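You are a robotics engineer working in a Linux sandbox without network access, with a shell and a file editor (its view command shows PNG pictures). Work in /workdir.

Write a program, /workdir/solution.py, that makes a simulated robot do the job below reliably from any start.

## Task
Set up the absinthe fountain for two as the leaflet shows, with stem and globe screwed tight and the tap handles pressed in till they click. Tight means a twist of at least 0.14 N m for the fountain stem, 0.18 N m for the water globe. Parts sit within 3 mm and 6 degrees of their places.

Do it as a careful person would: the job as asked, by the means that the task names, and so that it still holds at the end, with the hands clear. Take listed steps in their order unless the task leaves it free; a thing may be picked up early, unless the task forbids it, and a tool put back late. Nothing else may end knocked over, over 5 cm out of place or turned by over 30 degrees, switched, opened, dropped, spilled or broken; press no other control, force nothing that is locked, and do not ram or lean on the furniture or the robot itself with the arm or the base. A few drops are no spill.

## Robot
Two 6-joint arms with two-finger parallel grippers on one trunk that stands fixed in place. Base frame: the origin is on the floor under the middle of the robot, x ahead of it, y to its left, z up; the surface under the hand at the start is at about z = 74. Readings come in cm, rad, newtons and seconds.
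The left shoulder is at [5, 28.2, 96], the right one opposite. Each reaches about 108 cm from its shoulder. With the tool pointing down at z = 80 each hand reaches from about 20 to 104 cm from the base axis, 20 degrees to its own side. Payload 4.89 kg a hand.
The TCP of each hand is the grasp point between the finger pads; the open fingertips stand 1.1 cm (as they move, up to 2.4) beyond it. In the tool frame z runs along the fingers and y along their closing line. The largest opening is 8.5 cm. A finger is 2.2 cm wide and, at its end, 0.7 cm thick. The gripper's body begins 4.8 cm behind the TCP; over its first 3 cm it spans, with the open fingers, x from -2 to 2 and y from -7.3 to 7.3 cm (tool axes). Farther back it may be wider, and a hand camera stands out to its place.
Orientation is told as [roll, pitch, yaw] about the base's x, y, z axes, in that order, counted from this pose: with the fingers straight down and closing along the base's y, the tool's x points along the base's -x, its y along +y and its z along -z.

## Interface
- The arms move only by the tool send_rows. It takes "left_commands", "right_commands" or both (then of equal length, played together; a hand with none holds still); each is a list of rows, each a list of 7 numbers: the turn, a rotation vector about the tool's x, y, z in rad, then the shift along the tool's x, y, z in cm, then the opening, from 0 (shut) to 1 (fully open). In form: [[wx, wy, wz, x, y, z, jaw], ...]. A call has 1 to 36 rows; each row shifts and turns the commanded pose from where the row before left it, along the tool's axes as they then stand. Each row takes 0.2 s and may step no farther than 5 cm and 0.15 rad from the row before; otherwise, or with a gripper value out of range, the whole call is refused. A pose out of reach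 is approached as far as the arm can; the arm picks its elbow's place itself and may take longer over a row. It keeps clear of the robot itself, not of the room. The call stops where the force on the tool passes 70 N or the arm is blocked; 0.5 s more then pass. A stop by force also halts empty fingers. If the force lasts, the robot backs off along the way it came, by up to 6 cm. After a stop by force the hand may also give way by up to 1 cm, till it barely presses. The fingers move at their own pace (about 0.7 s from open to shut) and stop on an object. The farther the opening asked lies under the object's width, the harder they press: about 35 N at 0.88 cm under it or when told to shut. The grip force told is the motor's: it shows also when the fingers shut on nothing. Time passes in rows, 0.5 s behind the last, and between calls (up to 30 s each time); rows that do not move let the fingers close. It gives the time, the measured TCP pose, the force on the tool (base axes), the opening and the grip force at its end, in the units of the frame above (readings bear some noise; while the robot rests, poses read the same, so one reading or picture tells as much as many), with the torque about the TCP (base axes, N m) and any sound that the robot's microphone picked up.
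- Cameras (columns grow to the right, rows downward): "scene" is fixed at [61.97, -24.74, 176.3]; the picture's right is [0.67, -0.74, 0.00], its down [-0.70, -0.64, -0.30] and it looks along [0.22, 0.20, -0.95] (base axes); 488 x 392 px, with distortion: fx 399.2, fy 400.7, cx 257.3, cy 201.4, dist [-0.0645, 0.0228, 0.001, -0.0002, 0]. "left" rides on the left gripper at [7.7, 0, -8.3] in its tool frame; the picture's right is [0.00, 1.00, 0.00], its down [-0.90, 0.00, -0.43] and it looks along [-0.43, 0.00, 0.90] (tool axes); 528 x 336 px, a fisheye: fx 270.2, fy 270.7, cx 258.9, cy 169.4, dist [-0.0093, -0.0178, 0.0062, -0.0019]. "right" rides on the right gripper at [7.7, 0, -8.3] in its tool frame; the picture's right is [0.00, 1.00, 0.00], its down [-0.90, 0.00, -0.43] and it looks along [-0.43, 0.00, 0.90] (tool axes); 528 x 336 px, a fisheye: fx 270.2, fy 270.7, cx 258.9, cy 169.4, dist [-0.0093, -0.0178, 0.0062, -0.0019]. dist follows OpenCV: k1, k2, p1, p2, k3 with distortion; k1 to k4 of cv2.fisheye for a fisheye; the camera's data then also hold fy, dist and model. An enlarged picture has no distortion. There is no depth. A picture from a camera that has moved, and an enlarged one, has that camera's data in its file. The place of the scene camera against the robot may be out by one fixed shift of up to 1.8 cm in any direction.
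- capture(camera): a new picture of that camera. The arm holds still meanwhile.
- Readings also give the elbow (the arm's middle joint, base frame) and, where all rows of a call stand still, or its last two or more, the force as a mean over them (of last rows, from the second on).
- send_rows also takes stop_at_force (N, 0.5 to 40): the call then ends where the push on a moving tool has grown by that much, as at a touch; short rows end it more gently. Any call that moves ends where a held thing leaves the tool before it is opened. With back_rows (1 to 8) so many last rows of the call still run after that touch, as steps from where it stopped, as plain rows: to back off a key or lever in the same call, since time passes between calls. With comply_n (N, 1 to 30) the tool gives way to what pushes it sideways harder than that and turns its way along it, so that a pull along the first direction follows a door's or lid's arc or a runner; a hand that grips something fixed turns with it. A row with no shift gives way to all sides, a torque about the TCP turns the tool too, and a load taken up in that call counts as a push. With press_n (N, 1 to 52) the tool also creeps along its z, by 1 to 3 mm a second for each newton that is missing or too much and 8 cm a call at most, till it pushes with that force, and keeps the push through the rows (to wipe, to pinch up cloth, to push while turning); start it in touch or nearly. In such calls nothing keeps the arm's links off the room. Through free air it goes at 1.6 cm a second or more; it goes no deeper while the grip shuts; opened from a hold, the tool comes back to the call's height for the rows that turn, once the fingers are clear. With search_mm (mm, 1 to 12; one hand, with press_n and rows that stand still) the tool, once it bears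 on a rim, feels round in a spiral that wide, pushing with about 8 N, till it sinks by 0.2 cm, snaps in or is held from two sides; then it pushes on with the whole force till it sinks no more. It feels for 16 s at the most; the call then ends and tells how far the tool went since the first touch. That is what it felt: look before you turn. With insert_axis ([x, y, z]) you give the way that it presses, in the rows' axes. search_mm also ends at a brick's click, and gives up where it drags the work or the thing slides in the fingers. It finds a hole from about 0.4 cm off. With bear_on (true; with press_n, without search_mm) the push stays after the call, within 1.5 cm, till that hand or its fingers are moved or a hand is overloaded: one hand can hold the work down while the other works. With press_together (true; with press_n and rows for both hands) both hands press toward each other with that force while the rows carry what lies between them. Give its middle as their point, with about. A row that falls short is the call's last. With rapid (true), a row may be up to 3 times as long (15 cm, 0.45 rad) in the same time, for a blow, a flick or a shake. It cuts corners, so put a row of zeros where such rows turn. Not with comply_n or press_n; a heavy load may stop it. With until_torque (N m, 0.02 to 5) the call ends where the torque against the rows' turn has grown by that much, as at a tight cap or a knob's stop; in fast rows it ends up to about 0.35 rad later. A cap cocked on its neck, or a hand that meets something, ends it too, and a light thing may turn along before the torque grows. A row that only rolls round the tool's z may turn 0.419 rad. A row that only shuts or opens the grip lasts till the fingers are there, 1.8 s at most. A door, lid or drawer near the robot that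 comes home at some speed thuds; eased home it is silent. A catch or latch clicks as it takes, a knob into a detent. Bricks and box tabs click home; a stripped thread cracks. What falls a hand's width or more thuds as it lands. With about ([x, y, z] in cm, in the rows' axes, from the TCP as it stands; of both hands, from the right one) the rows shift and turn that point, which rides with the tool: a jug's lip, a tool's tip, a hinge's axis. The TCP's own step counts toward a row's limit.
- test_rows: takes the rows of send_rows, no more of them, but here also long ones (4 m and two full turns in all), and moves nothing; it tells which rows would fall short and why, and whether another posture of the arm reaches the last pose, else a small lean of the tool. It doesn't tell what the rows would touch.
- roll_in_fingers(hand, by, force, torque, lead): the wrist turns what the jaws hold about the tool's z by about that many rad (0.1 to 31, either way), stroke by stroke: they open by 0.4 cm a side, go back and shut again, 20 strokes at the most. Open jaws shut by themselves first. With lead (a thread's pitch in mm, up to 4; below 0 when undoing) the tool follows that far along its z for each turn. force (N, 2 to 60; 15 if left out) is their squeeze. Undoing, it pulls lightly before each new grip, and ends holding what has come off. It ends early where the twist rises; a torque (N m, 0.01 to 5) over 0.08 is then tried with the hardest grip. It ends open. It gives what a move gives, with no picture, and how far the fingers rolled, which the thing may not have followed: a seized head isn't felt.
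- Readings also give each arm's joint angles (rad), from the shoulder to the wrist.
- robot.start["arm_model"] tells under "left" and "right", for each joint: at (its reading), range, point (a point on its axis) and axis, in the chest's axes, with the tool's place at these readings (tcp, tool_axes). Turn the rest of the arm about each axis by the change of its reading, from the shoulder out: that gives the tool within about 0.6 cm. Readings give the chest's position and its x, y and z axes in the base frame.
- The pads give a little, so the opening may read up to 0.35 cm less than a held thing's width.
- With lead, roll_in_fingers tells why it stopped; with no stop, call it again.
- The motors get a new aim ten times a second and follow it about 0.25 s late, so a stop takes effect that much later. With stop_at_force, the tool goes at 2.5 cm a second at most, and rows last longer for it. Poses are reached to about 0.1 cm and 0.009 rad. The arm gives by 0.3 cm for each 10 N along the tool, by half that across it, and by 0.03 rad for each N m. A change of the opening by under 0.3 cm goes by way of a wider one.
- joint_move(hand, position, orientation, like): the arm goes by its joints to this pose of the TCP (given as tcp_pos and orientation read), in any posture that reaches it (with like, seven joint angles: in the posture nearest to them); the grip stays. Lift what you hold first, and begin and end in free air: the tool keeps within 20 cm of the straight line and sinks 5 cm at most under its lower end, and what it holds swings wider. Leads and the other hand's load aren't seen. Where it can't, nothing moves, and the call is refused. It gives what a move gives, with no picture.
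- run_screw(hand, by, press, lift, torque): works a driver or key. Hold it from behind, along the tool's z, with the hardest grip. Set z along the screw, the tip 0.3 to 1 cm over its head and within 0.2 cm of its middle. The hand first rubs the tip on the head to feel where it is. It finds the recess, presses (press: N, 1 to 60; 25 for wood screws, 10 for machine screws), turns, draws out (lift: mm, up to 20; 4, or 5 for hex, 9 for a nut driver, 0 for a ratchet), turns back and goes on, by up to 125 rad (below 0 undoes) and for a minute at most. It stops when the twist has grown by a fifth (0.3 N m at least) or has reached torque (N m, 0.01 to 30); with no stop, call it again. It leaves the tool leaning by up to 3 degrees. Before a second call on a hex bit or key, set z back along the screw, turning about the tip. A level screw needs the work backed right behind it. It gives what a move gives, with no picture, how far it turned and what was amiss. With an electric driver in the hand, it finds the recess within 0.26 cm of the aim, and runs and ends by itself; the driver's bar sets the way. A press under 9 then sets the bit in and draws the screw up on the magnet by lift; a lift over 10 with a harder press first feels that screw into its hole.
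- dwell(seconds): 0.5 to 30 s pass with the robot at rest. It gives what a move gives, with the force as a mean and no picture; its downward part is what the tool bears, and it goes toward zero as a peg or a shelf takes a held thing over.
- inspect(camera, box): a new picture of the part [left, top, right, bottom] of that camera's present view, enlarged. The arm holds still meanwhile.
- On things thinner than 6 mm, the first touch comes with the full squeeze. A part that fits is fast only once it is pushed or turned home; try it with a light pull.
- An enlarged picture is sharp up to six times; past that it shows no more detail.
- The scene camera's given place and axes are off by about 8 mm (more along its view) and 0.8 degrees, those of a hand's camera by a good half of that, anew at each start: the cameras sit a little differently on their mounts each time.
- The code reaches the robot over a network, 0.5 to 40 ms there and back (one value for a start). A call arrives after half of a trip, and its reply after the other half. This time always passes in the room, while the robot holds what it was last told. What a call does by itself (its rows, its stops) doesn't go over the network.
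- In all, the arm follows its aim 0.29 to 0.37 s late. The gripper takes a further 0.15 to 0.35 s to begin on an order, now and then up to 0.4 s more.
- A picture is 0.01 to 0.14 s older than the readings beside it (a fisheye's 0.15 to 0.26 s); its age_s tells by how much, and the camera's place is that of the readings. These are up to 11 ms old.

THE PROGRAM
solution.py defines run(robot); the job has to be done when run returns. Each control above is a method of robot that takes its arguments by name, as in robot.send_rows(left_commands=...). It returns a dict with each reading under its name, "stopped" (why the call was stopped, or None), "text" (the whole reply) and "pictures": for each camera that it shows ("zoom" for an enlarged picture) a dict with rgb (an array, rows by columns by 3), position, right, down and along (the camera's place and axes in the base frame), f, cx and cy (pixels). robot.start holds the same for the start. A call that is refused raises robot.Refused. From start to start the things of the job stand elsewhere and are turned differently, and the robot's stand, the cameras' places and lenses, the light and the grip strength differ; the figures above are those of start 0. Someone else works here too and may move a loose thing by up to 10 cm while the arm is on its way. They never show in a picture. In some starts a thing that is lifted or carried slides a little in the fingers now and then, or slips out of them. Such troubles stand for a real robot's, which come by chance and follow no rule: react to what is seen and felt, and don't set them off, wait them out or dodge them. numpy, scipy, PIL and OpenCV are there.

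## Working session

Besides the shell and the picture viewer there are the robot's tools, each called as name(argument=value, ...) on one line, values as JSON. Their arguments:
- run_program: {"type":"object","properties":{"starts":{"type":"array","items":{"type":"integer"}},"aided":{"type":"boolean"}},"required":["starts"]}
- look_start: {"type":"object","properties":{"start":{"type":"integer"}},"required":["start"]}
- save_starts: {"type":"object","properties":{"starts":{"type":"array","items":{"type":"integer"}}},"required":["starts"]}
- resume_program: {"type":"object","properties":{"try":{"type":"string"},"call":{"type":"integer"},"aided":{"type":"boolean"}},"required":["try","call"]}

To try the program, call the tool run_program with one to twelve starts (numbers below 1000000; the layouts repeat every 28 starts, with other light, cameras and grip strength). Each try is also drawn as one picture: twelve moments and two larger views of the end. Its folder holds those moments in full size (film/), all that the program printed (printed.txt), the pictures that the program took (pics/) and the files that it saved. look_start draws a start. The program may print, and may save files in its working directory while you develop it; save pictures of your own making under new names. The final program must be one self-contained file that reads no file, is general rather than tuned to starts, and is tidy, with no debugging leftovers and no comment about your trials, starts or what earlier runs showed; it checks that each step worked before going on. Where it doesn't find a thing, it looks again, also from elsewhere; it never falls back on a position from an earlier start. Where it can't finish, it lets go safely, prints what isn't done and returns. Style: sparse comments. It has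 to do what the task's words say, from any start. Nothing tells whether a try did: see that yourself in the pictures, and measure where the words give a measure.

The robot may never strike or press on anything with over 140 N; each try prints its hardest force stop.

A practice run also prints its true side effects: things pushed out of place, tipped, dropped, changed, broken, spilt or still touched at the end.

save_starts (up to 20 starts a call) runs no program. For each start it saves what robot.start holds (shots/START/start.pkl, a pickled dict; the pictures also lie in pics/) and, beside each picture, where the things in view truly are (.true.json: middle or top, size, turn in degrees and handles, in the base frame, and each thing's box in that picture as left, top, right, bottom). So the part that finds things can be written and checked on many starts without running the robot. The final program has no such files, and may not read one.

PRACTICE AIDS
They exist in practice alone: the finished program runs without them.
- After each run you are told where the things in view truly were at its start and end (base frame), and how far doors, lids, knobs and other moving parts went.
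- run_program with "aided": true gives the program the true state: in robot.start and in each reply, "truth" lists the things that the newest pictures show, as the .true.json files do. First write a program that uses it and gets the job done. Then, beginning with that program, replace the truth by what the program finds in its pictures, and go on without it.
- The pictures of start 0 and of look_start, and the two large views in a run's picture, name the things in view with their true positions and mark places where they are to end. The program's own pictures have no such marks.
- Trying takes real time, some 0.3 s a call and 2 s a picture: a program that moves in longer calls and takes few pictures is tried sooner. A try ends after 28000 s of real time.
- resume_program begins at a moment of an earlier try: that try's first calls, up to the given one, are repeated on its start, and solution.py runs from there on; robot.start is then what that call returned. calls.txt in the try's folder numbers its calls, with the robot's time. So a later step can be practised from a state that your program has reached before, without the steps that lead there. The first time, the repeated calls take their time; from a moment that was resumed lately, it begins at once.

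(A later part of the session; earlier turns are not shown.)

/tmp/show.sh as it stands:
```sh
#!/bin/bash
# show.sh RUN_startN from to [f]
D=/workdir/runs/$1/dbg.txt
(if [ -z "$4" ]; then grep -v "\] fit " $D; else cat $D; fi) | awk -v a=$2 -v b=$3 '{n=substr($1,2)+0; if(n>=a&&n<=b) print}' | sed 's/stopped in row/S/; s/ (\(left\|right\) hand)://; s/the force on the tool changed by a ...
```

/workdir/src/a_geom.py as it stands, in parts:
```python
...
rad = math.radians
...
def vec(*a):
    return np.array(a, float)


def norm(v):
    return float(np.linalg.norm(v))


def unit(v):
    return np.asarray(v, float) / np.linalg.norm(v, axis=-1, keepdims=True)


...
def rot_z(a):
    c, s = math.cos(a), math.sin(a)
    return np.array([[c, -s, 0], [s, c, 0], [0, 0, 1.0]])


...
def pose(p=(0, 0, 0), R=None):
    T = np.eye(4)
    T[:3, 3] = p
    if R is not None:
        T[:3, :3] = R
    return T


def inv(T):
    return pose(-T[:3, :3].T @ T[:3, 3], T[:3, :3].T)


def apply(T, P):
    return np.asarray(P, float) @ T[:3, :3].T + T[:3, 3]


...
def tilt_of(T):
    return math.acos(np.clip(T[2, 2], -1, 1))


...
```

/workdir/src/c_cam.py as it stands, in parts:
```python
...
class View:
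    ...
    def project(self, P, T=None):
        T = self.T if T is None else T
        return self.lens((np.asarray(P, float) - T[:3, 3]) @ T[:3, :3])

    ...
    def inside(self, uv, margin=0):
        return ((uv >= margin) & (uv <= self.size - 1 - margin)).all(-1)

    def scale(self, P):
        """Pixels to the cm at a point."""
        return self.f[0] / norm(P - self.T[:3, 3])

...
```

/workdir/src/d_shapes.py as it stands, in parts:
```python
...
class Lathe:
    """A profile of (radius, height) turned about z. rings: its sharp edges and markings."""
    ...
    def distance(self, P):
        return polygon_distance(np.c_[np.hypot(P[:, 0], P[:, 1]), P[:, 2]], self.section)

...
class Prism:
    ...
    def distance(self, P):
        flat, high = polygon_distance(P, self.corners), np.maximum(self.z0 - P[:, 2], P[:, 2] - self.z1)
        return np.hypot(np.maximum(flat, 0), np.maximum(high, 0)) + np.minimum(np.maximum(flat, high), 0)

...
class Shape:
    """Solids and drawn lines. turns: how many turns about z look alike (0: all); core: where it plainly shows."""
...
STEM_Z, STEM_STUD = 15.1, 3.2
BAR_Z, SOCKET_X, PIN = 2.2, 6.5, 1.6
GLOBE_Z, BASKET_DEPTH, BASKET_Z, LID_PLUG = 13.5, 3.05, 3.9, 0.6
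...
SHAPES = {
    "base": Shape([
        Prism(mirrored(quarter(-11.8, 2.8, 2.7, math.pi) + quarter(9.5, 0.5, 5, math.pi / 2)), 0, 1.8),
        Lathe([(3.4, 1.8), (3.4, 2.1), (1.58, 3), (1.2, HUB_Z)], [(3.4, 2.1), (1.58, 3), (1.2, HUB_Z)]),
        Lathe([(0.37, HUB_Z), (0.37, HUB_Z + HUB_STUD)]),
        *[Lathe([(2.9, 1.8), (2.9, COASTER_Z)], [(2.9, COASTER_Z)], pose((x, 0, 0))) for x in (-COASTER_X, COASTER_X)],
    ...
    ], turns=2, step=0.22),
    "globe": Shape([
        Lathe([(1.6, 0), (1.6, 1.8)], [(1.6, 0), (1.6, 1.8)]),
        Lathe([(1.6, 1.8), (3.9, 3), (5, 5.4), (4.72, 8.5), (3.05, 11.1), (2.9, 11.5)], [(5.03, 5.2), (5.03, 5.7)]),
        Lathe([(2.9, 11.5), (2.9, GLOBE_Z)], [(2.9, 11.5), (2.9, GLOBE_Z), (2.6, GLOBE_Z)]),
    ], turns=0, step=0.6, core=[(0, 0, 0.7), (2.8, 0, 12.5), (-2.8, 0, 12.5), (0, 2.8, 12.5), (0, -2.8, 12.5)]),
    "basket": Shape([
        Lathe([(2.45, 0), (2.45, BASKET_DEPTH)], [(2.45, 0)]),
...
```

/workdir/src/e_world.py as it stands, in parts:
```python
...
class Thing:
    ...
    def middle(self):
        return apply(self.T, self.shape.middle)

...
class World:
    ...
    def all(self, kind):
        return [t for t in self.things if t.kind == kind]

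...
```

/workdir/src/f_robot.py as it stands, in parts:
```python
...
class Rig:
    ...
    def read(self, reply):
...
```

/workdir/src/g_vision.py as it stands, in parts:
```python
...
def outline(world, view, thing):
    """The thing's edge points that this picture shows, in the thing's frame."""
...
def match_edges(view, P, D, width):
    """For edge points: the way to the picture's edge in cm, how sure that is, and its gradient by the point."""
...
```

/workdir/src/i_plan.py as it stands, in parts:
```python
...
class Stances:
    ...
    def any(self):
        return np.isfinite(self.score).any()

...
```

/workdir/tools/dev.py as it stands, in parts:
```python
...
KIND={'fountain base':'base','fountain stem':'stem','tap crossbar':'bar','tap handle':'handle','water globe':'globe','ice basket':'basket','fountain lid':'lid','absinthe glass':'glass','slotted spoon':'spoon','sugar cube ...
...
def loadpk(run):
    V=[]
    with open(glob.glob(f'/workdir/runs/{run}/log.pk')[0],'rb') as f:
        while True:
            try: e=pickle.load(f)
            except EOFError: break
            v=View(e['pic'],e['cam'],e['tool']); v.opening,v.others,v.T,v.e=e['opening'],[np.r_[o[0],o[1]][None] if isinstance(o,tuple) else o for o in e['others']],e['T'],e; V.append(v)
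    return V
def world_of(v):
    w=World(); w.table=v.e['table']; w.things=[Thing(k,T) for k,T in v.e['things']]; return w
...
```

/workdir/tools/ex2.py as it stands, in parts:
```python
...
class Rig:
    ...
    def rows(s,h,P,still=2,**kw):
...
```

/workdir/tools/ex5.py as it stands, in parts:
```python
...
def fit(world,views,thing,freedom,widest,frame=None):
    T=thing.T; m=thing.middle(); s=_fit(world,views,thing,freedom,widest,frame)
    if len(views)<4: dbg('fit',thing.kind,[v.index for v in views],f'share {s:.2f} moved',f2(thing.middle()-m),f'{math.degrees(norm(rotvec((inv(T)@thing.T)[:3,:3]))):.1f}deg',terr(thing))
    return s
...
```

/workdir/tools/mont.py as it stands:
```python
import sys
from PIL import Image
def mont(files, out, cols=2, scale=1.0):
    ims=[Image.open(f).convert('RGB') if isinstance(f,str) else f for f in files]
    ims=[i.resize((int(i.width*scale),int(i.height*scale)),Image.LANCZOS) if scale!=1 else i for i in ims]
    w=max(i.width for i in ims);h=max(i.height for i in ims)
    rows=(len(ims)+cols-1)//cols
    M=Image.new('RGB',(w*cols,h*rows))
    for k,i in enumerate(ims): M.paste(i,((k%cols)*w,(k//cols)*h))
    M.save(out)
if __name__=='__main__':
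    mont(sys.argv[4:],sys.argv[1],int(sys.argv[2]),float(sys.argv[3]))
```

View /workdir/view/g1.png

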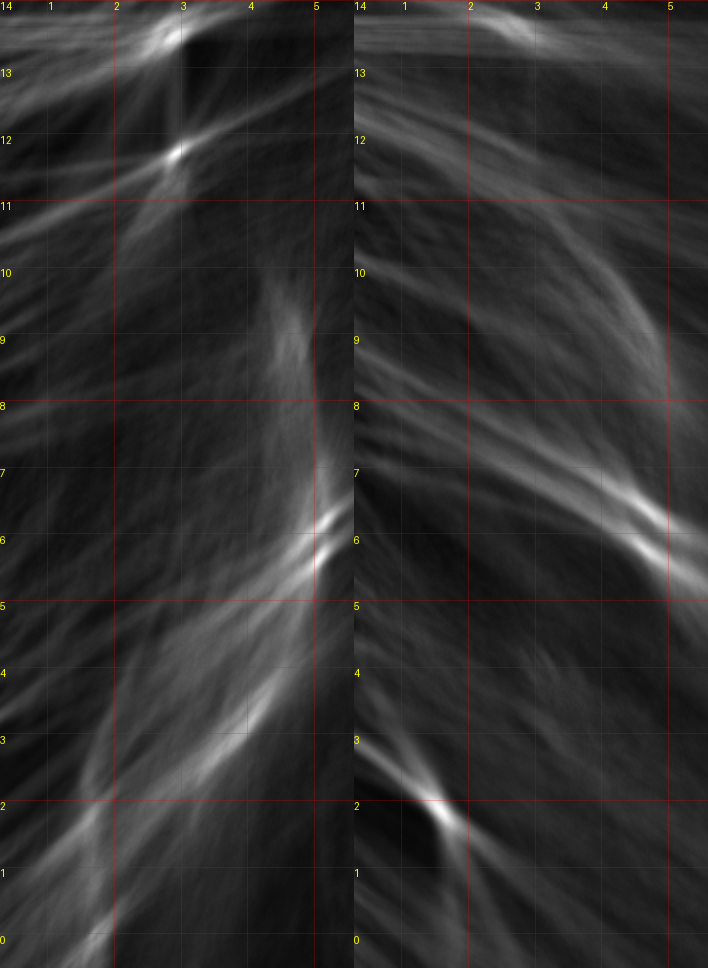

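```bash
cd /workdir; export OMP_NUM_THREADS=1; python3 - <<'EOF'
s=open('src/d_shapes.py').read()
s=s.replace("BAR_Z, SOCKET_X, PIN = 2.2, 6.5, 1.6","BAR_Z, SOCKET_X, PIN = 2.2, 6.4, 1.6")
a=s.index('    "globe": Shape(['); b=s.index('    ], turns=0, step=0.6, core')
s=s[:a]+'''    "globe": Shape([
        Lathe([(1.7, 0), (1.7, 1.75)], [(1.7, 0)]),
        Lathe([(1.7, 1.8), (3.57, 2.68), (4.1, 3.25), (4.65, 4.2), (5.07, 5.6), (5.1, 6.8), (4.85, 8.8), (4.1, 10), (2.8, 11.3),
               (2.8, 11.7)], [(5.08, 5.62), (5.12, 6.18)]),
        Lathe([(2.93, 11.7), (2.93, 13.42), (2.8, GLOBE_Z)], [(2.93, 11.7), (2.93, 13.42), (2.6, GLOBE_Z)]),
'''+s[b:]
open('src/d_shapes.py','w').write(s)
EOF
cat > tools/refine.py <<'EOF'
"""refine.py KIND runs..: residuals of each model edge over close-ups of level things at their true places"""
exec(open('/workdir/tools/dev.py').read())
import os
def cached(run):
    f=f'/tmp/cache_{run}.pk'
    V=[v for v in loadpk(run) if v.e['tag'] in('take','check','measure_load')]
    return V
kinds=sys.argv[1].split(','); rows=collections.defaultdict(list); shares=collections.defaultdict(list)
for run in sys.argv[2:]:
    for v in cached(run):
      for kind in kinds:
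        NAME={v_:k for k,v_ in KIND.items()}[kind]; sh=SHAPES[kind]
        for u in v.e['truth']:
            if u['name']!=NAME or u['tilt']: continue
            c=vec(*u['centre'])
            if not v.inside(v.project(c),100) or v.scale(c)<18 or (c-v.T[:3,3])@v.T[:3,2]<5: continue
            w=world_of(v); t=min(w.all(kind),key=lambda t:norm(t.middle()-c))
            R=rot_z(rad(u['yaw'])); t.T=pose(c-R@sh.middle,R)
            s=fit(w,[v],t,vec(.05,.05,.04,.004,.004,.01),0.1); shares[kind].append(s)
            P,D=outline(w,v,t)
            if len(P)<10: continue
            miss,sure,g,Q,_=match_edges(v,apply(t.T,P),D@R.T,0.07); g=g@v.T[:3,:3].T@t.T[:3,:3]
            for p,d,m,s_,g_ in zip(P,D,miss,sure,g):
                k,so=min(enumerate(sh.solids),key=lambda e:abs(e[1].distance(apply(inv(e[1].at),p)[None])[0]))
                p_,d_,g2=apply(inv(so.at),p),d@so.at[:3,:3],g_@so.at[:3,:3]
                if not isinstance(so,Lathe): continue
                e=unit(p_*[1,1,0]); r=math.hypot(*p_[:2])
                ring_=abs(d_[2])<1e-6 and abs(d_@e)<1e-3
                key=(kind,k,'ring',round(r,2),round(p_[2],2)) if ring_ else (kind,k,'side',*map(float,so.profile[np.searchsorted(so.profile[:,1],p_[2])-1]))
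                n=vec(d_[2],-(d_@e))
                rows[key].append((m,s_,g2@e,g2[2],n@(g2@e,g2[2])))
        v.layers.clear()
for kind in kinds: print(kind,len(shares[kind]),'views, share',np.round(np.percentile(shares[kind],[10,50,90]),2) if shares[kind] else '')
for key in sorted(rows):
    a=np.array(rows[key]); J=a[:,2:4] if key[2]=='ring' else a[:,4:5]; x=np.zeros(J.shape[1])
    for _ in range(20):
        res=a[:,0]-J@x; wt=a[:,1]*np.exp(-0.5*(res/0.05)**2); x=np.linalg.solve((J.T*wt)@J+0.3*np.eye(len(x)),(J.T*wt)@a[:,0])
    print(' '.join(map(str,key)),'n',len(a),f'support {wt.mean():.2f} shift',x.round(2))
EOF
timeout 550 python3 tools/refine.py globe,glass,basket,lid,handle,bar,stem 012_start11 012_start6 012_start10 012_start0 012_start4
```

```text
globe 29 views, share [0.48 0.54 0.57]
glass 113 views, share [0.29 0.35 0.45]
basket 31 views, share [0.49 0.55 0.63]
lid 21 views, share [0.26 0.56 0.65]
handle 115 views, share [0.25 0.46 0.58]
bar 131 views, share [0.5  0.57 0.66]
stem 87 views, share [0.46 0.55 0.64]
bar 0 ring 0.46 2.2 n 783 support 0.53 shift [-0.01  0.01]
bar 0 ring 1.8 0.0 n 3173 support 0.59 shift [-0.    0.01]
bar 0 ring 1.8 2.2 n 4921 support 0.63 shift [0.01 0.01]
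bar 0 side 1.8 0.0 n 1935 support 0.64 shift [-0.]
bar 1 ring 0.66 2.2 n 1303 support 0.54 shift [0.01 0.01]
bar 1 ring 1.0 0.0 n 1224 support 0.61 shift [-0.02  0.01]
bar 1 ring 1.0 2.2 n 2187 support 0.57 shift [-0.01  0.01]
bar 1 side 1.0 0.0 n 1467 support 0.58 shift [-0.02]
bar 2 ring 0.66 2.2 n 1473 support 0.51 shift [0.02 0.01]
bar 2 ring 1.0 0.0 n 1374 support 0.61 shift [-0.02  0.01]
bar 2 ring 1.0 2.2 n 2440 support 0.57 shift [-0.02  0.01]
bar 2 side 1.0 0.0 n 1636 support 0.60 shift [-0.03]
bar 3 side 0.49 -5.6 n 6098 support 0.63 shift [-0.02]
bar 4 side 0.36 7.4 n 1512 support 0.62 shift [-0.01]
bar 5 side 0.36 -9.5 n 1130 support 0.58 shift [-0.01]
bar 6 side 0.36 0.0 n 666 support 0.53 shift [-0.01]
bar 7 side 0.36 0.0 n 854 support 0.52 shift [-0.01]
basket 0 ring 2.45 0.0 n 211 support 0.46 shift [-0.03  0.03]
basket 0 side 2.45 0.0 n 107 support 0.52 shift [-0.01]
basket 1 ring 2.15 3.9 n 1065 support 0.62 shift [ 0.03 -0.  ]
basket 1 ring 2.9 3.05 n 1054 support 0.65 shift [ 0.   -0.03]
basket 1 ring 2.9 3.9 n 1617 support 0.67 shift [0.01 0.03]
basket 1 side 2.9 3.05 n 161 support 0.65 shift [0.]
glass 0 ring 2.55 0.15 n 3182 support 0.31 shift [-0.01 -0.05]
glass 0 ring 2.9 10.6 n 4970 support 0.49 shift [-0.02 -0.  ]
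glass 0 side 0.75 0.9 n 944 support 0.30 shift [-0.02]
glass 0 side 0.75 2.3 n 1279 support 0.48 shift [-0.03]
glass 0 side 1.9 3.7 n 5141 support 0.41 shift [-0.07]
glass 0 side 2.55 0.0 n 189 support 0.30 shift [-0.02]
glass 0 side 2.55 0.3 n 30 support 0.46 shift [-0.03]
globe 0 ring 1.7 0.0 n 254 support 0.44 shift [0.03 0.01]
globe 0 side 1.7 0.0 n 34 support 0.46 shift [-0.]
globe 1 ring 5.08 5.62 n 1309 support 0.61 shift [-0. -0.]
globe 1 ring 5.12 6.18 n 1389 support 0.59 shift [ 0.02 -0.01]
globe 1 side 2.8 11.3 n 3 support 0.28 shift [0.06]
globe 1 side 3.57 2.68 n 90 support 0.60 shift [-0.03]
globe 1 side 4.1 3.25 n 126 support 0.45 shift [-0.04]
globe 1 side 4.1 10.0 n 141 support 0.38 shift [-0.09]
globe 1 side 4.65 4.2 n 240 support 0.43 shift [-0.06]
globe 1 side 4.85 8.8 n 247 support 0.51 shift [-0.01]
globe 1 side 5.07 5.6 n 232 support 0.51 shift [0.03]
globe 1 side 5.1 6.8 n 394 support 0.56 shift [-0.03]
globe 2 ring 2.6 13.5 n 953 support 0.55 shift [0.02 0.03]
globe 2 ring 2.93 11.7 n 802 support 0.68 shift [0.01 0.02]
globe 2 ring 2.93 13.42 n 1080 support 0.55 shift [0.01 0.  ]
globe 2 side 2.93 11.7 n 306 support 0.62 shift [0.]
handle 0 ring 0.46 0.0 n 240 support 0.55 shift [-0.02 -0.02]
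handle 0 side 0.46 0.0 n 82 support 0.49 shift [-0.02]
handle 0 side 0.55 0.15 n 395 support 0.55 shift [-0.01]
handle 1 ring 0.85 1.6 n 2527 support 0.55 shift [-0.01 -0.01]
handle 1 ring 0.85 1.9 n 3077 support 0.59 shift [-0.    0.02]
handle 1 side 0.85 1.6 n 510 support 0.55 shift [-0.01]
handle 1 side 0.85 1.9 n 296 support 0.51 shift [0.03]
lid 1 ring 0.5 4.0 n 210 support 0.55 shift [ 0.   -0.02]
lid 1 ring 0.9 2.7 n 197 support 0.54 shift [-0.   -0.04]
lid 1 ring 0.9 3.6 n 240 support 0.53 shift [ 0.   -0.03]
lid 1 ring 2.9 0.6 n 791 support 0.60 shift [0.01 0.03]
lid 1 ring 2.9 0.9 n 1284 support 0.66 shift [0.02 0.03]
lid 1 side 0.5 2.0 n 57 support 0.57 shift [-0.01]
lid 1 side 0.5 2.4 n 67 support 0.59 shift [0.02]
lid 1 side 0.9 2.7 n 80 support 0.70 shift [-0.01]
lid 1 side 0.9 3.6 n 71 support 0.64 shift [-0.02]
lid 1 side 2.9 0.6 n 71 support 0.62 shift [0.02]
lid 1 side 2.9 0.9 n 301 support 0.53 shift [0.04]
stem 0 ring 1.17 15.1 n 531 support 0.43 shift [-0.04 -0.02]
stem 0 ring 1.2 0.0 n 1260 support 0.39 shift [0.02 0.01]
stem 0 side 0.8 2.2 n 2025 support 0.71 shift [0.]
stem 0 side 0.8 9.3 n 636 support 0.61 shift [-0.02]
stem 0 side 0.8 10.2 n 380 support 0.57 shift [-0.02]
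stem 0 side 1.17 10.8 n 2221 support 0.60 shift [-0.03]
stem 0 side 1.2 0.0 n 909 support 0.61 shift [0.]
stem 0 side 1.2 1.4 n 346 support 0.50 shift [-0.03]
stem 0 side 1.28 5.1 n 3015 support 0.68 shift [-0.03]
stem 1 ring 0.3 18.3 n 162 support 0.37 shift [-0.01  0.02]
stem 1 side 0.37 15.1 n 711 support 0.62 shift [-0.]
```

```bash
cd /workdir; export OMP_NUM_THREADS=1; cat > tools/moves.py <<'EOF'
"""moves.py runs..: true moves of things that my world did not know of"""
import pickle,sys,numpy as np
sys.argv=sys.argv; exec(open('/workdir/tools/dev.py').read())
for run in sys.argv[1:]:
    print('==',run); last=[]; 
    with open(f'/workdir/runs/{run}/log.pk','rb') as f:
        i=-1
        while True:
            try: e=pickle.load(f)
            except EOFError: break
            i+=1
            if len(e['things'])<12: continue
            for u in e['truth']:
                k=KIND.get(u['name'])
                if k is None: continue
                c=vec(*u['centre']); d=min([norm((apply(T,SHAPES[k].middle)-c)*[1,1,.3]) for kk,T in e['things'] if kk==k] or [99])
                if d>(3 if k=='leaflet' else 1.0) and not any(kk==k and norm(cc-c)<0.5 for kk,cc in last):
                    last.append((k,c)); print(f"  pic {i} call {e['call']} {e['tag']}: {k} at {c} tilt {u['tilt']} yaw {u['yaw']} off {d:.1f}")
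EOF
timeout 550 python3 tools/moves.py 012_start{0,4,6,10,11,17}
```

```text
== 012_start0
  pic 19 call 34 check_base: sugar at [ 98.2 -33.9  74.8] tilt 0 yaw 70.0 off 21.3
  pic 26 call 122 check_base: base at [84.1 -2.  76.6] tilt 0 yaw -90.0 off 1.1
  pic 28 call 126 check: stem at [84.1 -2.  87.2] tilt 0 yaw 17.0 off 1.2
  pic 88 call 554 check_base: globe at [98.4 23.9 79. ] tilt 71 yaw 91.0 off 1.3
  pic 99 call 582 measure_load: globe at [ 86.1  -1.3 105.1] tilt 18 yaw 117.0 off 2.2
== 012_start4
  pic 87 call 493 take: globe at [107.1 -41.1  79.3] tilt 56 yaw 83.0 off 11.6
== 012_start6
  pic 19 call 34 check_base: spoon at [ 69.1 -25.4  75.3] tilt 0 yaw -98.0 off 44.1
  pic 19 call 34 check_base: spoon at [ 75.9 -26.3  75.3] tilt 0 yaw -98.0 off 38.8
  pic 86 call 602 check_base: handle at [98.4 10.3 95.5] tilt 0 yaw -113.0 off 1.3
== 012_start10
  pic 28 call 124 check: stem at [83.5 -2.8 87.2] tilt 0 yaw 38.0 off 1.0
  pic 44 call 192 check_base: handle at [72.8 -4.8 75.1] tilt 68 yaw 10.0 off 14.6
  pic 67 call 246 measure_load: globe at [ 83.4  -1.2 104.4] tilt 15 yaw -66.0 off 1.3
  pic 84 call 442 check_base: base at [82.5 -2.6 76.6] tilt 0 yaw -96.0 off 1.0
  pic 84 call 442 check_base: bar at [82.4 -2.6 94.1] tilt 0 yaw -104.0 off 1.1
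  pic 84 call 442 check_base: stem at [82.5 -2.6 87.2] tilt 0 yaw 26.0 off 1.1
  pic 130 call 564 check_base: glass at [ 86.3 -25.1  76.7] tilt 88 yaw 8.0 off 32.2
  pic 156 call 635 check_base: spoon at [ 67.9 -33.6  75.3] tilt 0 yaw -98.0 off 42.9
== 012_start11
== 012_start17
  pic 31 call 139 check_base: base at [83.9  2.5 76.6] tilt 0 yaw -91.0 off 1.1
  pic 33 call 143 check: stem at [83.9  2.5 87.2] tilt 0 yaw 92.0 off 1.1
  pic 81 call 483 watch: globe at [67.2 14.3 79.1] tilt 92 yaw -134.0 off 1.9
  pic 81 call 483 watch: board at [79.5 29.6 75.1] tilt 0 yaw -76.0 off 4.2
  pic 83 call 490 watch: globe at [103.2  26.5  79.5] tilt 95 yaw 75.0 off 1.9
  pic 83 call 490 watch: board at [92.9 31.2 75.1] tilt 0 yaw -73.0 off 9.4
  pic 85 call 496 watch: globe at [103.1  26.6  78.9] tilt 97 yaw 72.0 off 2.0
  pic 85 call 496 watch: board at [92.5 31.7 75.1] tilt 0 yaw -71.0 off 9.1
```

```bash
cd /workdir; export OMP_NUM_THREADS=1; cat > tools/track.py <<'EOF'
"""track.py RUN KIND from to: truth against my estimate, picture by picture"""
exec(open('/workdir/tools/dev.py').read())
run,kind,a,b=sys.argv[1],sys.argv[2],int(sys.argv[3]),int(sys.argv[4])
with open(f'/workdir/runs/{run}/log.pk','rb') as f:
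    for i in range(b+1):
        try: e=pickle.load(f)
        except EOFError: break
        for u in e['truth']:
            if i>=a and KIND.get(u['name'])==kind:
                Ts=[T for k,T in e['things'] if k==kind]; T=min(Ts,key=lambda T:norm(apply(T,SHAPES[kind].middle)-u['centre'])) if Ts else np.eye(4)
                print(i,e['call'],e['tag'],e['cam'],u['centre'],'tilt',u['tilt'],'yaw',u['yaw'],'| mine',apply(T,SHAPES[kind].middle).round(1),f'{math.degrees(tilt_of(T)):.0f}')
EOF
for a in "012_start0 globe 76 101" "012_start10 globe 64 76" "012_start17 globe 78 86" "012_start4 globe 60 90"; do echo == $a; timeout 100 python3 tools/track.py $a | awk '!s[$5 $6 $7 $9]++'; done; /tmp/show.sh 012_start4 486 493; grep -h "found\|missing" runs/012_start{0,6}/dbg.txt | grep -i "sugar\|spoon\|missing"
```

```text
== 012_start0 globe 76 101
76 458 check_base right [97.1, 23.8, 79.3] tilt 54 yaw 93.0 | mine [97.2 24.1 79.4] 57
78 468 measure_load left [84.2, -2.3, 103.1] tilt 4 yaw 131.0 | mine [ 84.   -2.4 103.3] 1
80 474 measure_load left [84.3, -1.9, 103.4] tilt 3 yaw 131.0 | mine [ 84.2  -2.  103.7] 1
84 512 measure_load left [84.2, -1.8, 103.3] tilt 3 yaw 131.0 | mine [ 84.   -1.9 103.6] 0
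86 544 watch left [97.2, 23.8, 81.9] tilt 54 yaw 93.0 | mine [97.3 23.9 82.2] 57
88 554 check_base left [98.4, 23.9, 79.0] tilt 71 yaw 91.0 | mine [97.1 24.  79.2] 57
99 582 measure_load left [86.1, -1.3, 105.1] tilt 18 yaw 117.0 | mine [ 84.   -1.8 104.7] 0
101 589 measure_load left [84.5, -1.6, 103.5] tilt 5 yaw 117.0 | mine [ 84.1  -1.7 103.5] 0
== 012_start10 globe 64 76
64 235 check_base left [67.9, -1.3, 79.0] tilt 71 yaw -108.0 | mine [68.  -1.7 79. ] 71
67 246 measure_load left [83.4, -1.2, 104.4] tilt 15 yaw -66.0 | mine [ 83.5  -2.4 104.2] 0
69 250 measure_load left [83.5, -2.8, 103.5] tilt 2 yaw -67.0 | mine [ 83.6  -2.8 103.6] 0
71 257 measure_load left [83.9, -3.1, 103.3] tilt 1 yaw -67.0 | mine [ 83.9  -3.  103.3] 0
73 290 measure_load left [83.9, -3.3, 103.3] tilt 1 yaw -67.0 | mine [ 83.9  -3.2 103.4] 0
75 325 watch left [68.5, -0.7, 80.2] tilt 59 yaw -93.0 | mine [68.5 -0.6 80.2] 59
== 012_start17 globe 78 86
78 471 check_base left [102.9, 28.1, 79.0] tilt 71 yaw 97.0 | mine [102.9  28.2  79.2] 71
81 483 watch left [67.2, 14.3, 79.1] tilt 92 yaw -134.0 | mine [68.5 15.5 81.7] 71
83 490 watch left [103.2, 26.5, 79.5] tilt 95 yaw 75.0 | mine [102.5  28.1  82.2] 72
85 496 watch left [103.1, 26.6, 78.9] tilt 97 yaw 72.0 | mine [102.4  28.3  81.8] 73
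== 012_start4 globe 60 90
60 258 check left [104.6, -29.7, 80.7] tilt 0 yaw 85.0 | mine [104.8 -29.8  80.8] 0
87 493 take right [107.1, -41.1, 79.3] tilt 56 yaw 83.0 | mine [104.8 -29.8  80.8] 0
88 495 check_base left [107.1, -41.4, 79.3] tilt 54 yaw 84.0 | mine [0.  0.  6.8] 0
[486 1046s] . r 1 [75.26 -7.97 97.8] F [0.2 0.0 0.3] T [0.01 -0.01 -0.05] w 2.39 0.0 
[487 1050s] . r 16 f2.5 [70.62 -7.88 102.65] F [-0.3 -0.2 -0.2] T [0.01 0.0 0.02] w 2.39 0.0 
[488 1053s] . r 15 [41.6 -23.46 123.29] F [-0.6 -0.2 -0.1] T [0.03 -0.01 0.0] w 2.39 0.1 
[489 1058s] . l 17 [41.08 23.43 124.11] F [-0.2 0.2 0.0] T [0.02 0.0 -0.02] w 2.4 0.0 
[489 1058s] > check_base
[491 1058s] PLAN globe right pitch 46 hold 0 arc 135 True at [104.8 -29.8 80.8] wall 1787 cpu 115
[492 1064s] . r 23 [100.51 -25.93 90.67] F [0.4 0.0 -0.0] T [-0.01 -0.02 -0.01] w 8.51 0.0 
[493 1064s] TROUBLE globe the globe is no longer where it was seen
[33 55s]    found spoon [71.4, -32.6, 75.2] err [-0.0, -0.08, -0.09] yaw 0 tilt 0.0/0
[33 55s]    found spoon [78.2, -32.3, 75.2] err [0.0, -0.05, -0.09] yaw -0 tilt 0.0/0
[33 55s]    found spoon rest [74.8, -32.7, 74.6] 
[33 55s]    found sugar [63.4, -7.7, 74.8] err [-0.06, -0.0, 0.01] yaw 1 tilt 0.0/0
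[33 55s]    found sugar [76.9, -34.5, 74.8] err [-21.27, -0.58, -0.01] yaw 22 tilt 0.0/0
[33 55s]    missing []
[33 53s]    found spoon [122.3, 62.2, 75.2] err [46.41, 88.51, -0.11] yaw -86 tilt 0.0/0
[33 53s]    found spoon [108.0, -4.6, 75.2] err [32.12, 21.71, -0.1] yaw 8 tilt 0.0/0
[33 53s]    found spoon rest [72.5, -26.2, 74.6] 
[33 53s]    found sugar [84.4, -33.4, 74.8] err [0.06, -0.05, -0.0] yaw 0 tilt 0.0/0
[33 53s]    found sugar [71.7, -38.0, 74.8] err [0.01, -0.04, 0.01] yaw 0 tilt 0.0/0
[33 53s]    missing []
```

```bash
cd /workdir; ls runs/012_start4/film | head -20; python3 tools/mont.py view/f4.png 4 0.8 $(ls runs/012_start4/film/* | head -12)
```

```text
00_0s.png
01_45s.png
02_129s.png
03_189s.png
04_267s.png
05_379s.png
06_474s.png
07_651s.png
08_894s.png
09_1099s.png
10_1285s.png
11_1441s.png
```

View /workdir/view/f4.png

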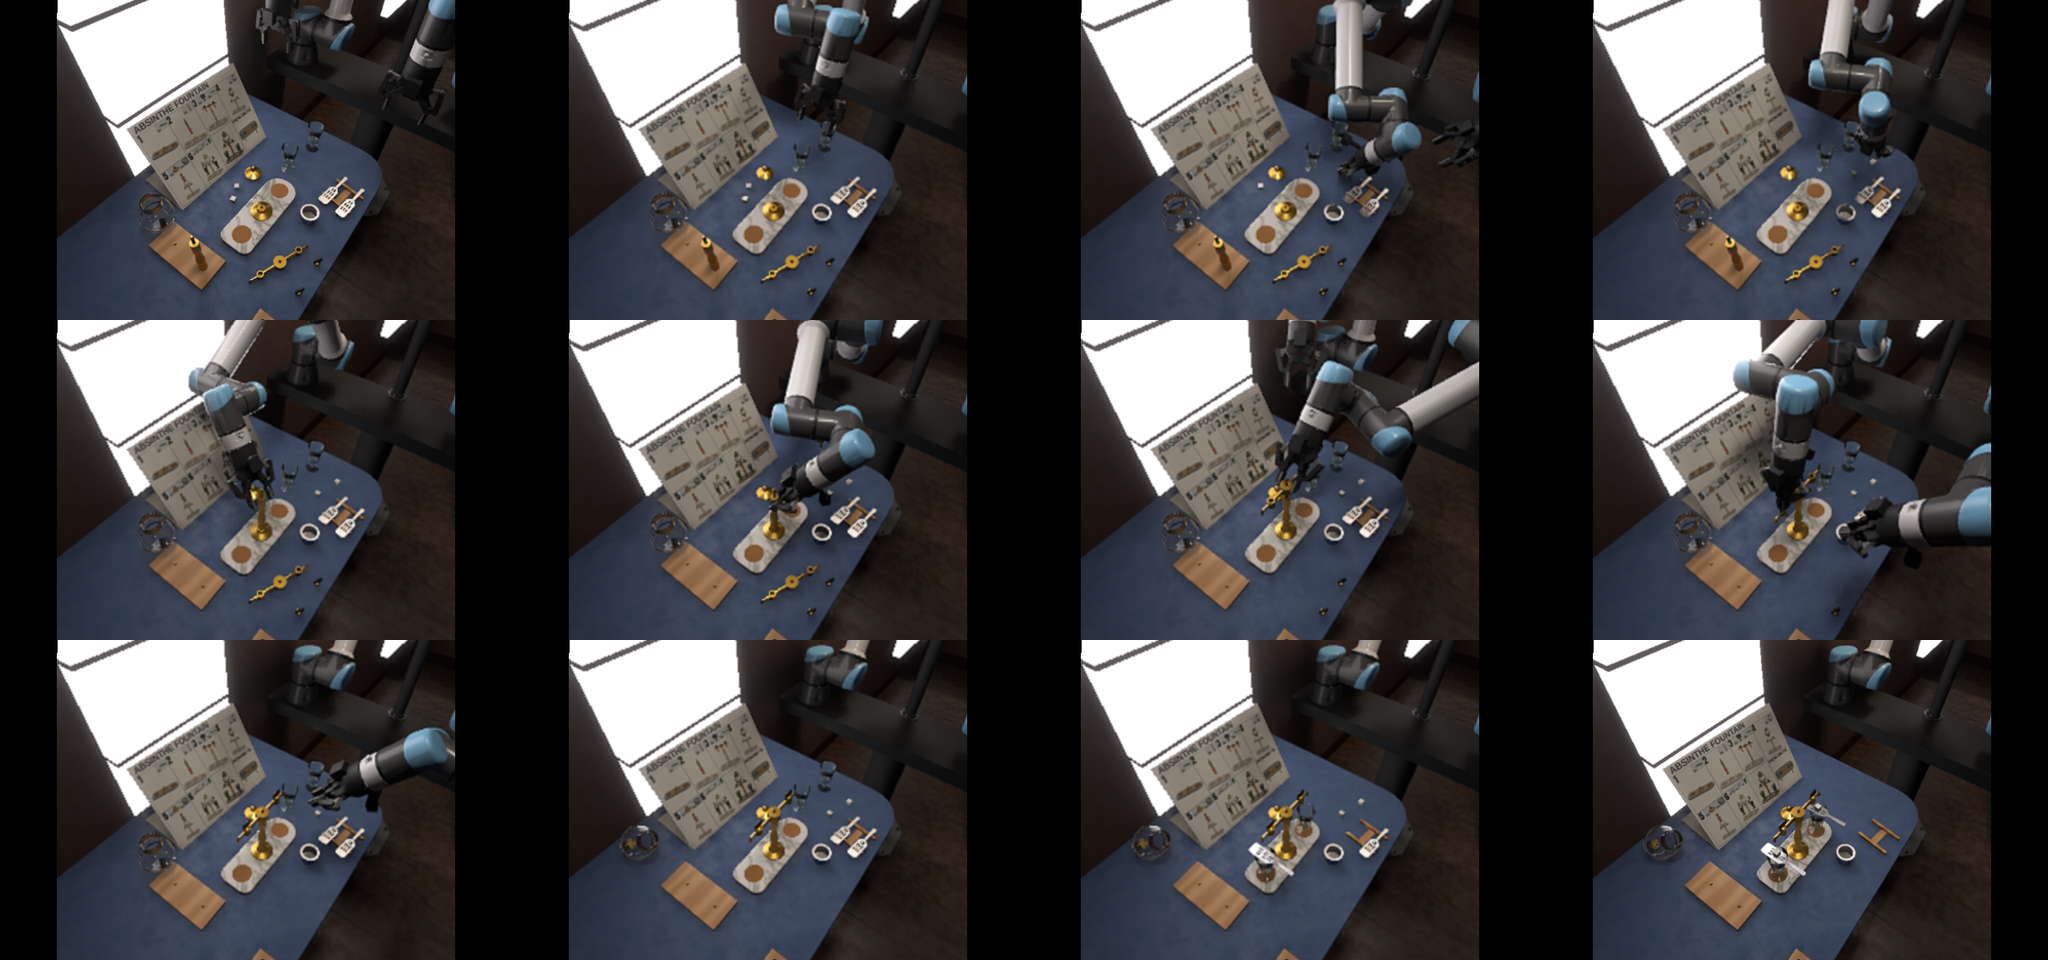

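```bash
cd /workdir; for n in $(grep "TROUBLE.*\(slipped\|left the tool\)" runs/012_start10/dbg.txt | sed 's/\[\([0-9]*\) .*/\1/'); do W=200 /tmp/show.sh 012_start10 $((n-3)) $n; echo; done;  grep -h "CHECK\|TROUBLE\|PLAN\|DROP\|search" runs/012_start10/dbg.txt | sed 's/, / /g; s/wall.*//' | cut -c1-110 | tail -42
```

```text
[187 455s] . l 16 f4 [71.42 -5.27 79.31] F [0.0 0.1 0.3] T [0.03 0.03 0.0] w 2.42 0.1 
[188 457s] . l 3 [71.51 -5.2 78.99] F [0.0 0.2 0.0] T [0.03 -0.02 0.01] w 2.42 0.1 
[189 458s] . l 1 [71.53 -5.2 78.86] F [-0.0 0.0 0.1] T [0.02 -0.01 0.0] w 0.6 33.1 
[190 460s] . l 9 f12 [71.54 -5.28 81.4] F [-0.2 -0.2 0.0] T [0.01 -0.01 0.01] w 0.0 27.3 S 9 the held thing left the tool; 
[190 460s] TROUBLE handle the handle slipped out of the fingers

[559 1244s] . r 3 [84.54 -29.74 85.12] F [0.1 0.0 0.1] T [-0.02 -0.04 -0.03] w 8.51 0.1 
[560 1246s] . r 1 [84.53 -29.73 85.13] F [0.1 -0.1 0.1] T [-0.02 0.02 -0.01] w 5.61 16.4 
[561 1248s] . r 9 f12 [84.58 -29.72 87.67] F [0.1 0.3 -1.0] T [-0.01 -0.03 0.01] w 5.61 17.9 
[561 1248s] > put
[562 1254s] . r 29 [83.15 -14.35 89.89] F [-0.4 -0.3 -0.3] T [0.03 0.0 0.01] w 5.01 0.1 S 26 the held thing left the tool; 
[562 1254s] TROUBLE glass the glass slipped out of the fingers

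[629 1409s] . r 16 f4 [67.38 -36.88 77.4] F [0.1 -0.2 -0.0] T [0.02 -0.01 -0.02] w 2.33 0.1 
[630 1410s] . r 3 [67.57 -36.74 77.17] F [-0.3 0.0 0.0] T [-0.03 0.01 0.01] w 2.33 0.1 
[631 1412s] . r 1 [67.57 -36.74 77.17] F [0.1 -0.2 -0.2] T [0.02 0.01 0.04] w 0.94 33.8 
[632 1414s] . r 9 f12 [67.58 -36.67 79.69] F [-0.2 0.0 -0.2] T [0.03 0.0 0.01] w 0.0 24.0 
[632 1414s] TROUBLE spoon the spoon slipped out of the fingers

[630 1410s] . r 3 [67.57 -36.74 77.17] F [-0.3 0.0 0.0] T [-0.03 0.01 0.01] w 2.33 0.1 
[631 1412s] . r 1 [67.57 -36.74 77.17] F [0.1 -0.2 -0.2] T [0.02 0.01 0.04] w 0.94 33.8 
[632 1414s] . r 9 f12 [67.58 -36.67 79.69] F [-0.2 0.0 -0.2] T [0.03 0.0 0.01] w 0.0 24.0 
[632 1414s] TROUBLE spoon the spoon slipped out of the fingers
[633 1415s] . r 18 [67.58 -36.68 79.68] F [-0.1 -0.7 0.1] T [-0.02 0.0 0.0] w 0.0 24.5 S 1 the held thing left the tool; 
[633 1415s] TROUBLE spoon the right arm was stopped on its way: S 1 the held thing left the tool; 

[206 508s] TROUBLE handle no grip takes the handle to its place
[208 508s] TROUBLE handle no grip takes the handle to its place
[208 508s] DROPPED ['handle']
[210 508s] TROUBLE handle no grip takes the handle to its place
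[212 508s] TROUBLE handle no grip takes the handle to its place
[214 508s] TROUBLE handle no grip takes the handle to its place
[214 508s] DROPPED ['handle']
[216 508s] PLAN globe left pitch 103  hold 1 arc 0 False at [105.8 30.3 79.3] 
[236 573s] PLAN globe right pitch 38  hold 0 arc 135 True at [68.0 -1.7 79.0] 
[321 695s] TROUBLE globe the globe does not go down onto its place
[338 739s] PLAN globe right pitch 46  hold 0 arc 135 True at [67.9 -1.3 79.0] 
[447 1007s] < CHECK bar seen True done False miss [-0.06 0.01 0.12] [-0.2 0.7 -9.7]
[449 1018s] TROUBLE bar no hand can get at the bar
[455 1027s] < CHECK bar seen True done False miss [-0.1 0.01 0.1] [-0.2 0.2 -8.8]
[457 1036s] TROUBLE bar no hand can get at the bar
[463 1045s] < CHECK bar seen True done False miss [-0.12 0.03 0.11] [-0.2 -0.5 -8.9]
[465 1054s] TROUBLE bar no hand can get at the bar
[465 1054s] DROPPED ['bar']
[471 1062s] < CHECK globe seen True done True miss [0.0 0.0 0.0] [0.0 0.0 -0.0]
[475 1071s] PLAN basket left pitch 22  hold 0 arc 30 True at [67.3 -13.5 76.0] 
[495 1114s] < CHECK basket seen True done True miss [0.0 0.0 0.0] [0.0 0.0 -0.0]
[499 1122s] PLAN lid left pitch 46  hold 0 arc 30 True at [95.5 -1.2 76.0] 
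[523 1167s] < CHECK lid seen True done True miss [0.0 0.0 0.0] [0.0 0.0 -0.0]
[527 1174s] PLAN glass right pitch 46  hold 0 arc 15 True at [95.5 -13.3 79.3] 
[551 1222s] < CHECK glass seen True done True miss [-0.08 -0.06 -0.11] [-0.0 -0.1 0.0]
[555 1233s] PLAN glass right pitch 46  hold 0 arc 120 True at [85.0 -29.8 79.3] 
[562 1254s] TROUBLE glass the glass slipped out of the fingers
[565 1259s] > search
[578 1298s] PLAN glass right pitch 54 flip hold 0 arc 15 True at [86.6 -25.0 76.5] 
[598 1340s] < CHECK glass seen True done True miss [-0.15 0.11 -0.08] [-0.0 -0.5 -0.0]
[602 1351s] PLAN spoon right pitch 38  hold 0 arc 135 True at [74.8 -34.4 75.2] 
[622 1391s] < CHECK spoon seen True done True miss [-0.03 -0.02 -0.08] [0.6 -0.4 0.3]
[626 1400s] PLAN spoon right pitch 38  hold 0 arc 135 True at [68.0 -33.5 75.2] 
[632 1414s] TROUBLE spoon the spoon slipped out of the fingers
[633 1415s] TROUBLE spoon the right arm was stopped on its way: stopped in row 1 (right hand): the held thing 
[636 1419s] > search
[649 1456s] PLAN spoon right pitch 30  hold 0 arc 135 True at [68.0 -33.6 75.2] 
[672 1496s] < CHECK spoon seen True done True miss [0.07 -0.01 -0.01] [0.5 -0.4 0.2]
[676 1505s] PLAN sugar left pitch 46  hold 0 arc 15 True at [60.0 -11.3 74.8] 
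[698 1542s] < CHECK sugar seen True done True miss [-0.03 -0.03 -0.04] [-0.5 -0.2 -0.5]
[702 1552s] PLAN sugar right pitch 54 flip hold 0 arc 0 True at [84.3 -39.1 74.8] 
[722 1586s] < CHECK sugar seen True done True miss [-0.02 0.01 -0.04] [0.5 -1.1 -1.4]
```

```bash
cd /workdir; for s in 11 6 10; do echo == $s; n=$(grep -A300 "PLAN globe.*True" runs/012_start$s/dbg.txt | grep "< tighten True" | head -1 | sed 's/\[\([0-9]*\) .*/\1/'); /tmp/show.sh 012_start$s $((n-36)) $((n+1)) | grep "t0.11\|twist_on 0\|twist_on -\|tighten\|\. . 3 " | cut -c1-120; done; timeout 100 python3 tools/track.py 012_start6 bar 60 90 | awk '!s[$5 $6 $7 $11]++';  timeout 100 python3 tools/track.py 012_start10 bar 40 90 | awk '!s[$5 $6 $7 $11]++'; timeout 100 python3 tools/track.py 012_start17 bar 40 90 | awk '!s[$5 $6 $7 $11]++'
```

```text
== 11
== 6
[1 1s] . l 3 [66.31 21.26 111.11] F [0.7 -0.8 0.1] T [0.04 0.03 -0.01] w 8.52 0.0 
== 10
60 285 check_base left [95.4, 4.5, 94.1] tilt 0 yaw -108.0 | mine [95.3  4.4 94.2] 0
67 335 check_base left [95.4, 4.6, 94.1] tilt 0 yaw -106.0 | mine [95.4  4.5 94.1] 0
72 382 check_base left [95.4, 4.7, 94.1] tilt 0 yaw -107.0 | mine [95.4  4.7 94.2] 0
77 430 check_base left [95.4, 4.7, 94.1] tilt 0 yaw -106.0 | mine [95.4  4.7 94.2] 0
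86 602 check_base left [95.7, 4.4, 94.1] tilt 0 yaw -115.0 | mine [95.4  4.7 94.2] 0
40 180 check right [83.5, -2.9, 94.1] tilt 0 yaw -92.0 | mine [83.5 -2.8 94.1] 0
84 442 check_base left [82.4, -2.6, 94.1] tilt 0 yaw -104.0 | mine [83.5 -2.8 94.2] 0
40 161 measure_load left [84.0, 2.5, 97.8] tilt 0 yaw 89.0 | mine [84.   2.5 97.9] 0
42 174 check left [84.0, 2.5, 94.1] tilt 0 yaw 89.0 | mine [84.   2.5 94.1] 0
51 230 check_base left [83.9, 2.4, 94.1] tilt 0 yaw 88.0 | mine [84.   2.5 94.2] 0
56 276 check_base left [83.9, 2.4, 94.1] tilt 0 yaw 86.0 | mine [83.9  2.3 94.2] 0
68 379 check_base left [83.9, 2.5, 94.1] tilt 0 yaw 85.0 | mine [83.9  2.5 94.2] 0
73 425 check_base left [83.9, 2.5, 94.1] tilt 0 yaw 84.0 | mine [83.9  2.5 94.2] 0
78 471 check_base left [83.9, 2.5, 94.1] tilt 0 yaw 81.0 | mine [83.9  2.6 94.2] 0
```

```bash
cd /workdir; for s in 11 6 10; do echo == $s; n=$(awk '/PLAN globe/{on=1} on&&/< tighten/{print substr($1,2)}' runs/012_start$s/dbg.txt | tr '\n' ' '); echo $n; done; /tmp/show.sh 012_start11 505 546 | grep "t0.11\|< twist_on\|tighten" | cut -c1-120;  /tmp/show.sh 012_start6 560 600 | grep "t0.11\|< twist_on\|tighten" | cut -c1-120; /tmp/show.sh 012_start10 340 440 | grep "t0.11\|< twist_on\|tighten\|< bed" | cut -c1-120
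```

```text
== 11
503 543 579 616
== 6
534 582 598
== 10
438
[507 1142s] . l 28 t0.11 [78.06 11.6 109.06] F [-2.4 2.3 0.1] T [-0.05 0.01 -0.1] w 5.82 35.8 S 14 the torque grew by th
[507 1142s] > tighten
[511 1147s] < twist_on 0.11
[515 1151s] < twist_on 0.127
[519 1156s] < twist_on 0.142
[523 1160s] < twist_on 0.185
[527 1164s] < twist_on 0.165
[531 1169s] < twist_on 0.187
[535 1173s] < twist_on 0.205
[539 1178s] < twist_on 0.245
[543 1182s] < twist_on 0.29
[543 1182s] < tighten 1.0
[562 1287s] < twist_on 0.184
[566 1291s] < twist_on 0.227
[570 1296s] < twist_on 0.15
[574 1300s] < twist_on 0.197
[578 1305s] < twist_on 0.25
[582 1310s] < twist_on 0.262
[582 1310s] < tighten 0.0
[586 1318s] . l 20 t0.11 [95.06 4.32 109.05] F [-0.2 -0.9 0.9] T [0.03 0.13 -0.28] w 5.63 24.7 S 3 the torque grew by th
[586 1318s] > tighten
[590 1322s] < twist_on 0.184
[594 1327s] < twist_on 0.19
[598 1332s] < twist_on 0.309
[598 1332s] < tighten 1.0
[360 782s] < bed 0.822
[362 793s] . r 28 t0.11 [83.28 -2.7 109.52] F [3.3 -0.6 -3.0] T [0.09 -0.05 0.08] w 5.67 28.0 
[366 808s] . r 28 t0.11 [83.17 -2.51 109.65] F [3.7 3.0 2.8] T [-0.05 -0.01 0.04] w 5.74 29.9 
[370 823s] . r 28 t0.11 [83.06 -2.52 109.69] F [4.1 1.9 2.5] T [-0.04 -0.01 0.04] w 5.8 31.9 
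[374 837s] . r 28 t0.11 [82.95 -2.55 109.66] F [3.6 0.5 0.4] T [0.07 -0.17 0.05] w 5.76 30.3 
[378 850s] . r 28 t0.11 [82.89 -2.54 109.67] F [3.9 -0.8 1.8] T [0.14 -0.16 0.04] w 5.72 28.6 
[382 866s] . r 28 t0.11 [82.83 -2.55 109.73] F [3.9 -3.0 1.9] T [0.0 0.09 0.01] w 5.63 33.7 
[386 880s] . r 28 t0.11 [82.73 -2.56 109.73] F [4.1 -4.8 3.2] T [0.16 -0.16 -0.01] w 5.7 27.4 
[390 895s] . r 28 t0.11 [82.64 -2.54 109.77] F [4.2 -5.0 3.0] T [0.2 -0.17 0.06] w 5.66 27.6 
[394 911s] . r 28 t0.11 [82.37 -2.48 109.6] F [2.8 -3.1 0.7] T [-0.02 0.0 0.02] w 5.65 33.1 
[398 926s] . r 28 t0.11 [82.36 -2.39 109.61] F [1.8 -5.4 1.0] T [-0.32 0.11 0.0] w 5.75 30.1 
[402 942s] . r 28 t0.11 [82.28 -2.39 109.61] F [2.8 -6.5 2.5] T [-0.42 0.21 0.0] w 5.79 31.3 
[406 956s] . r 28 t0.11 [82.21 -2.51 109.67] F [3.5 -1.3 1.5] T [-0.02 0.04 -0.13] w 5.75 29.8 S 23 the torque grew by t
[406 956s] > tighten
[410 960s] < twist_on 0.138
[414 964s] < twist_on 0.155
[418 968s] < twist_on 0.181
[422 972s] < twist_on 0.175
[426 976s] < twist_on 0.202
[430 980s] < twist_on 0.188
[434 984s] < twist_on 0.208
[438 988s] < twist_on 0.288
[438 988s] < tighten 1.0
```

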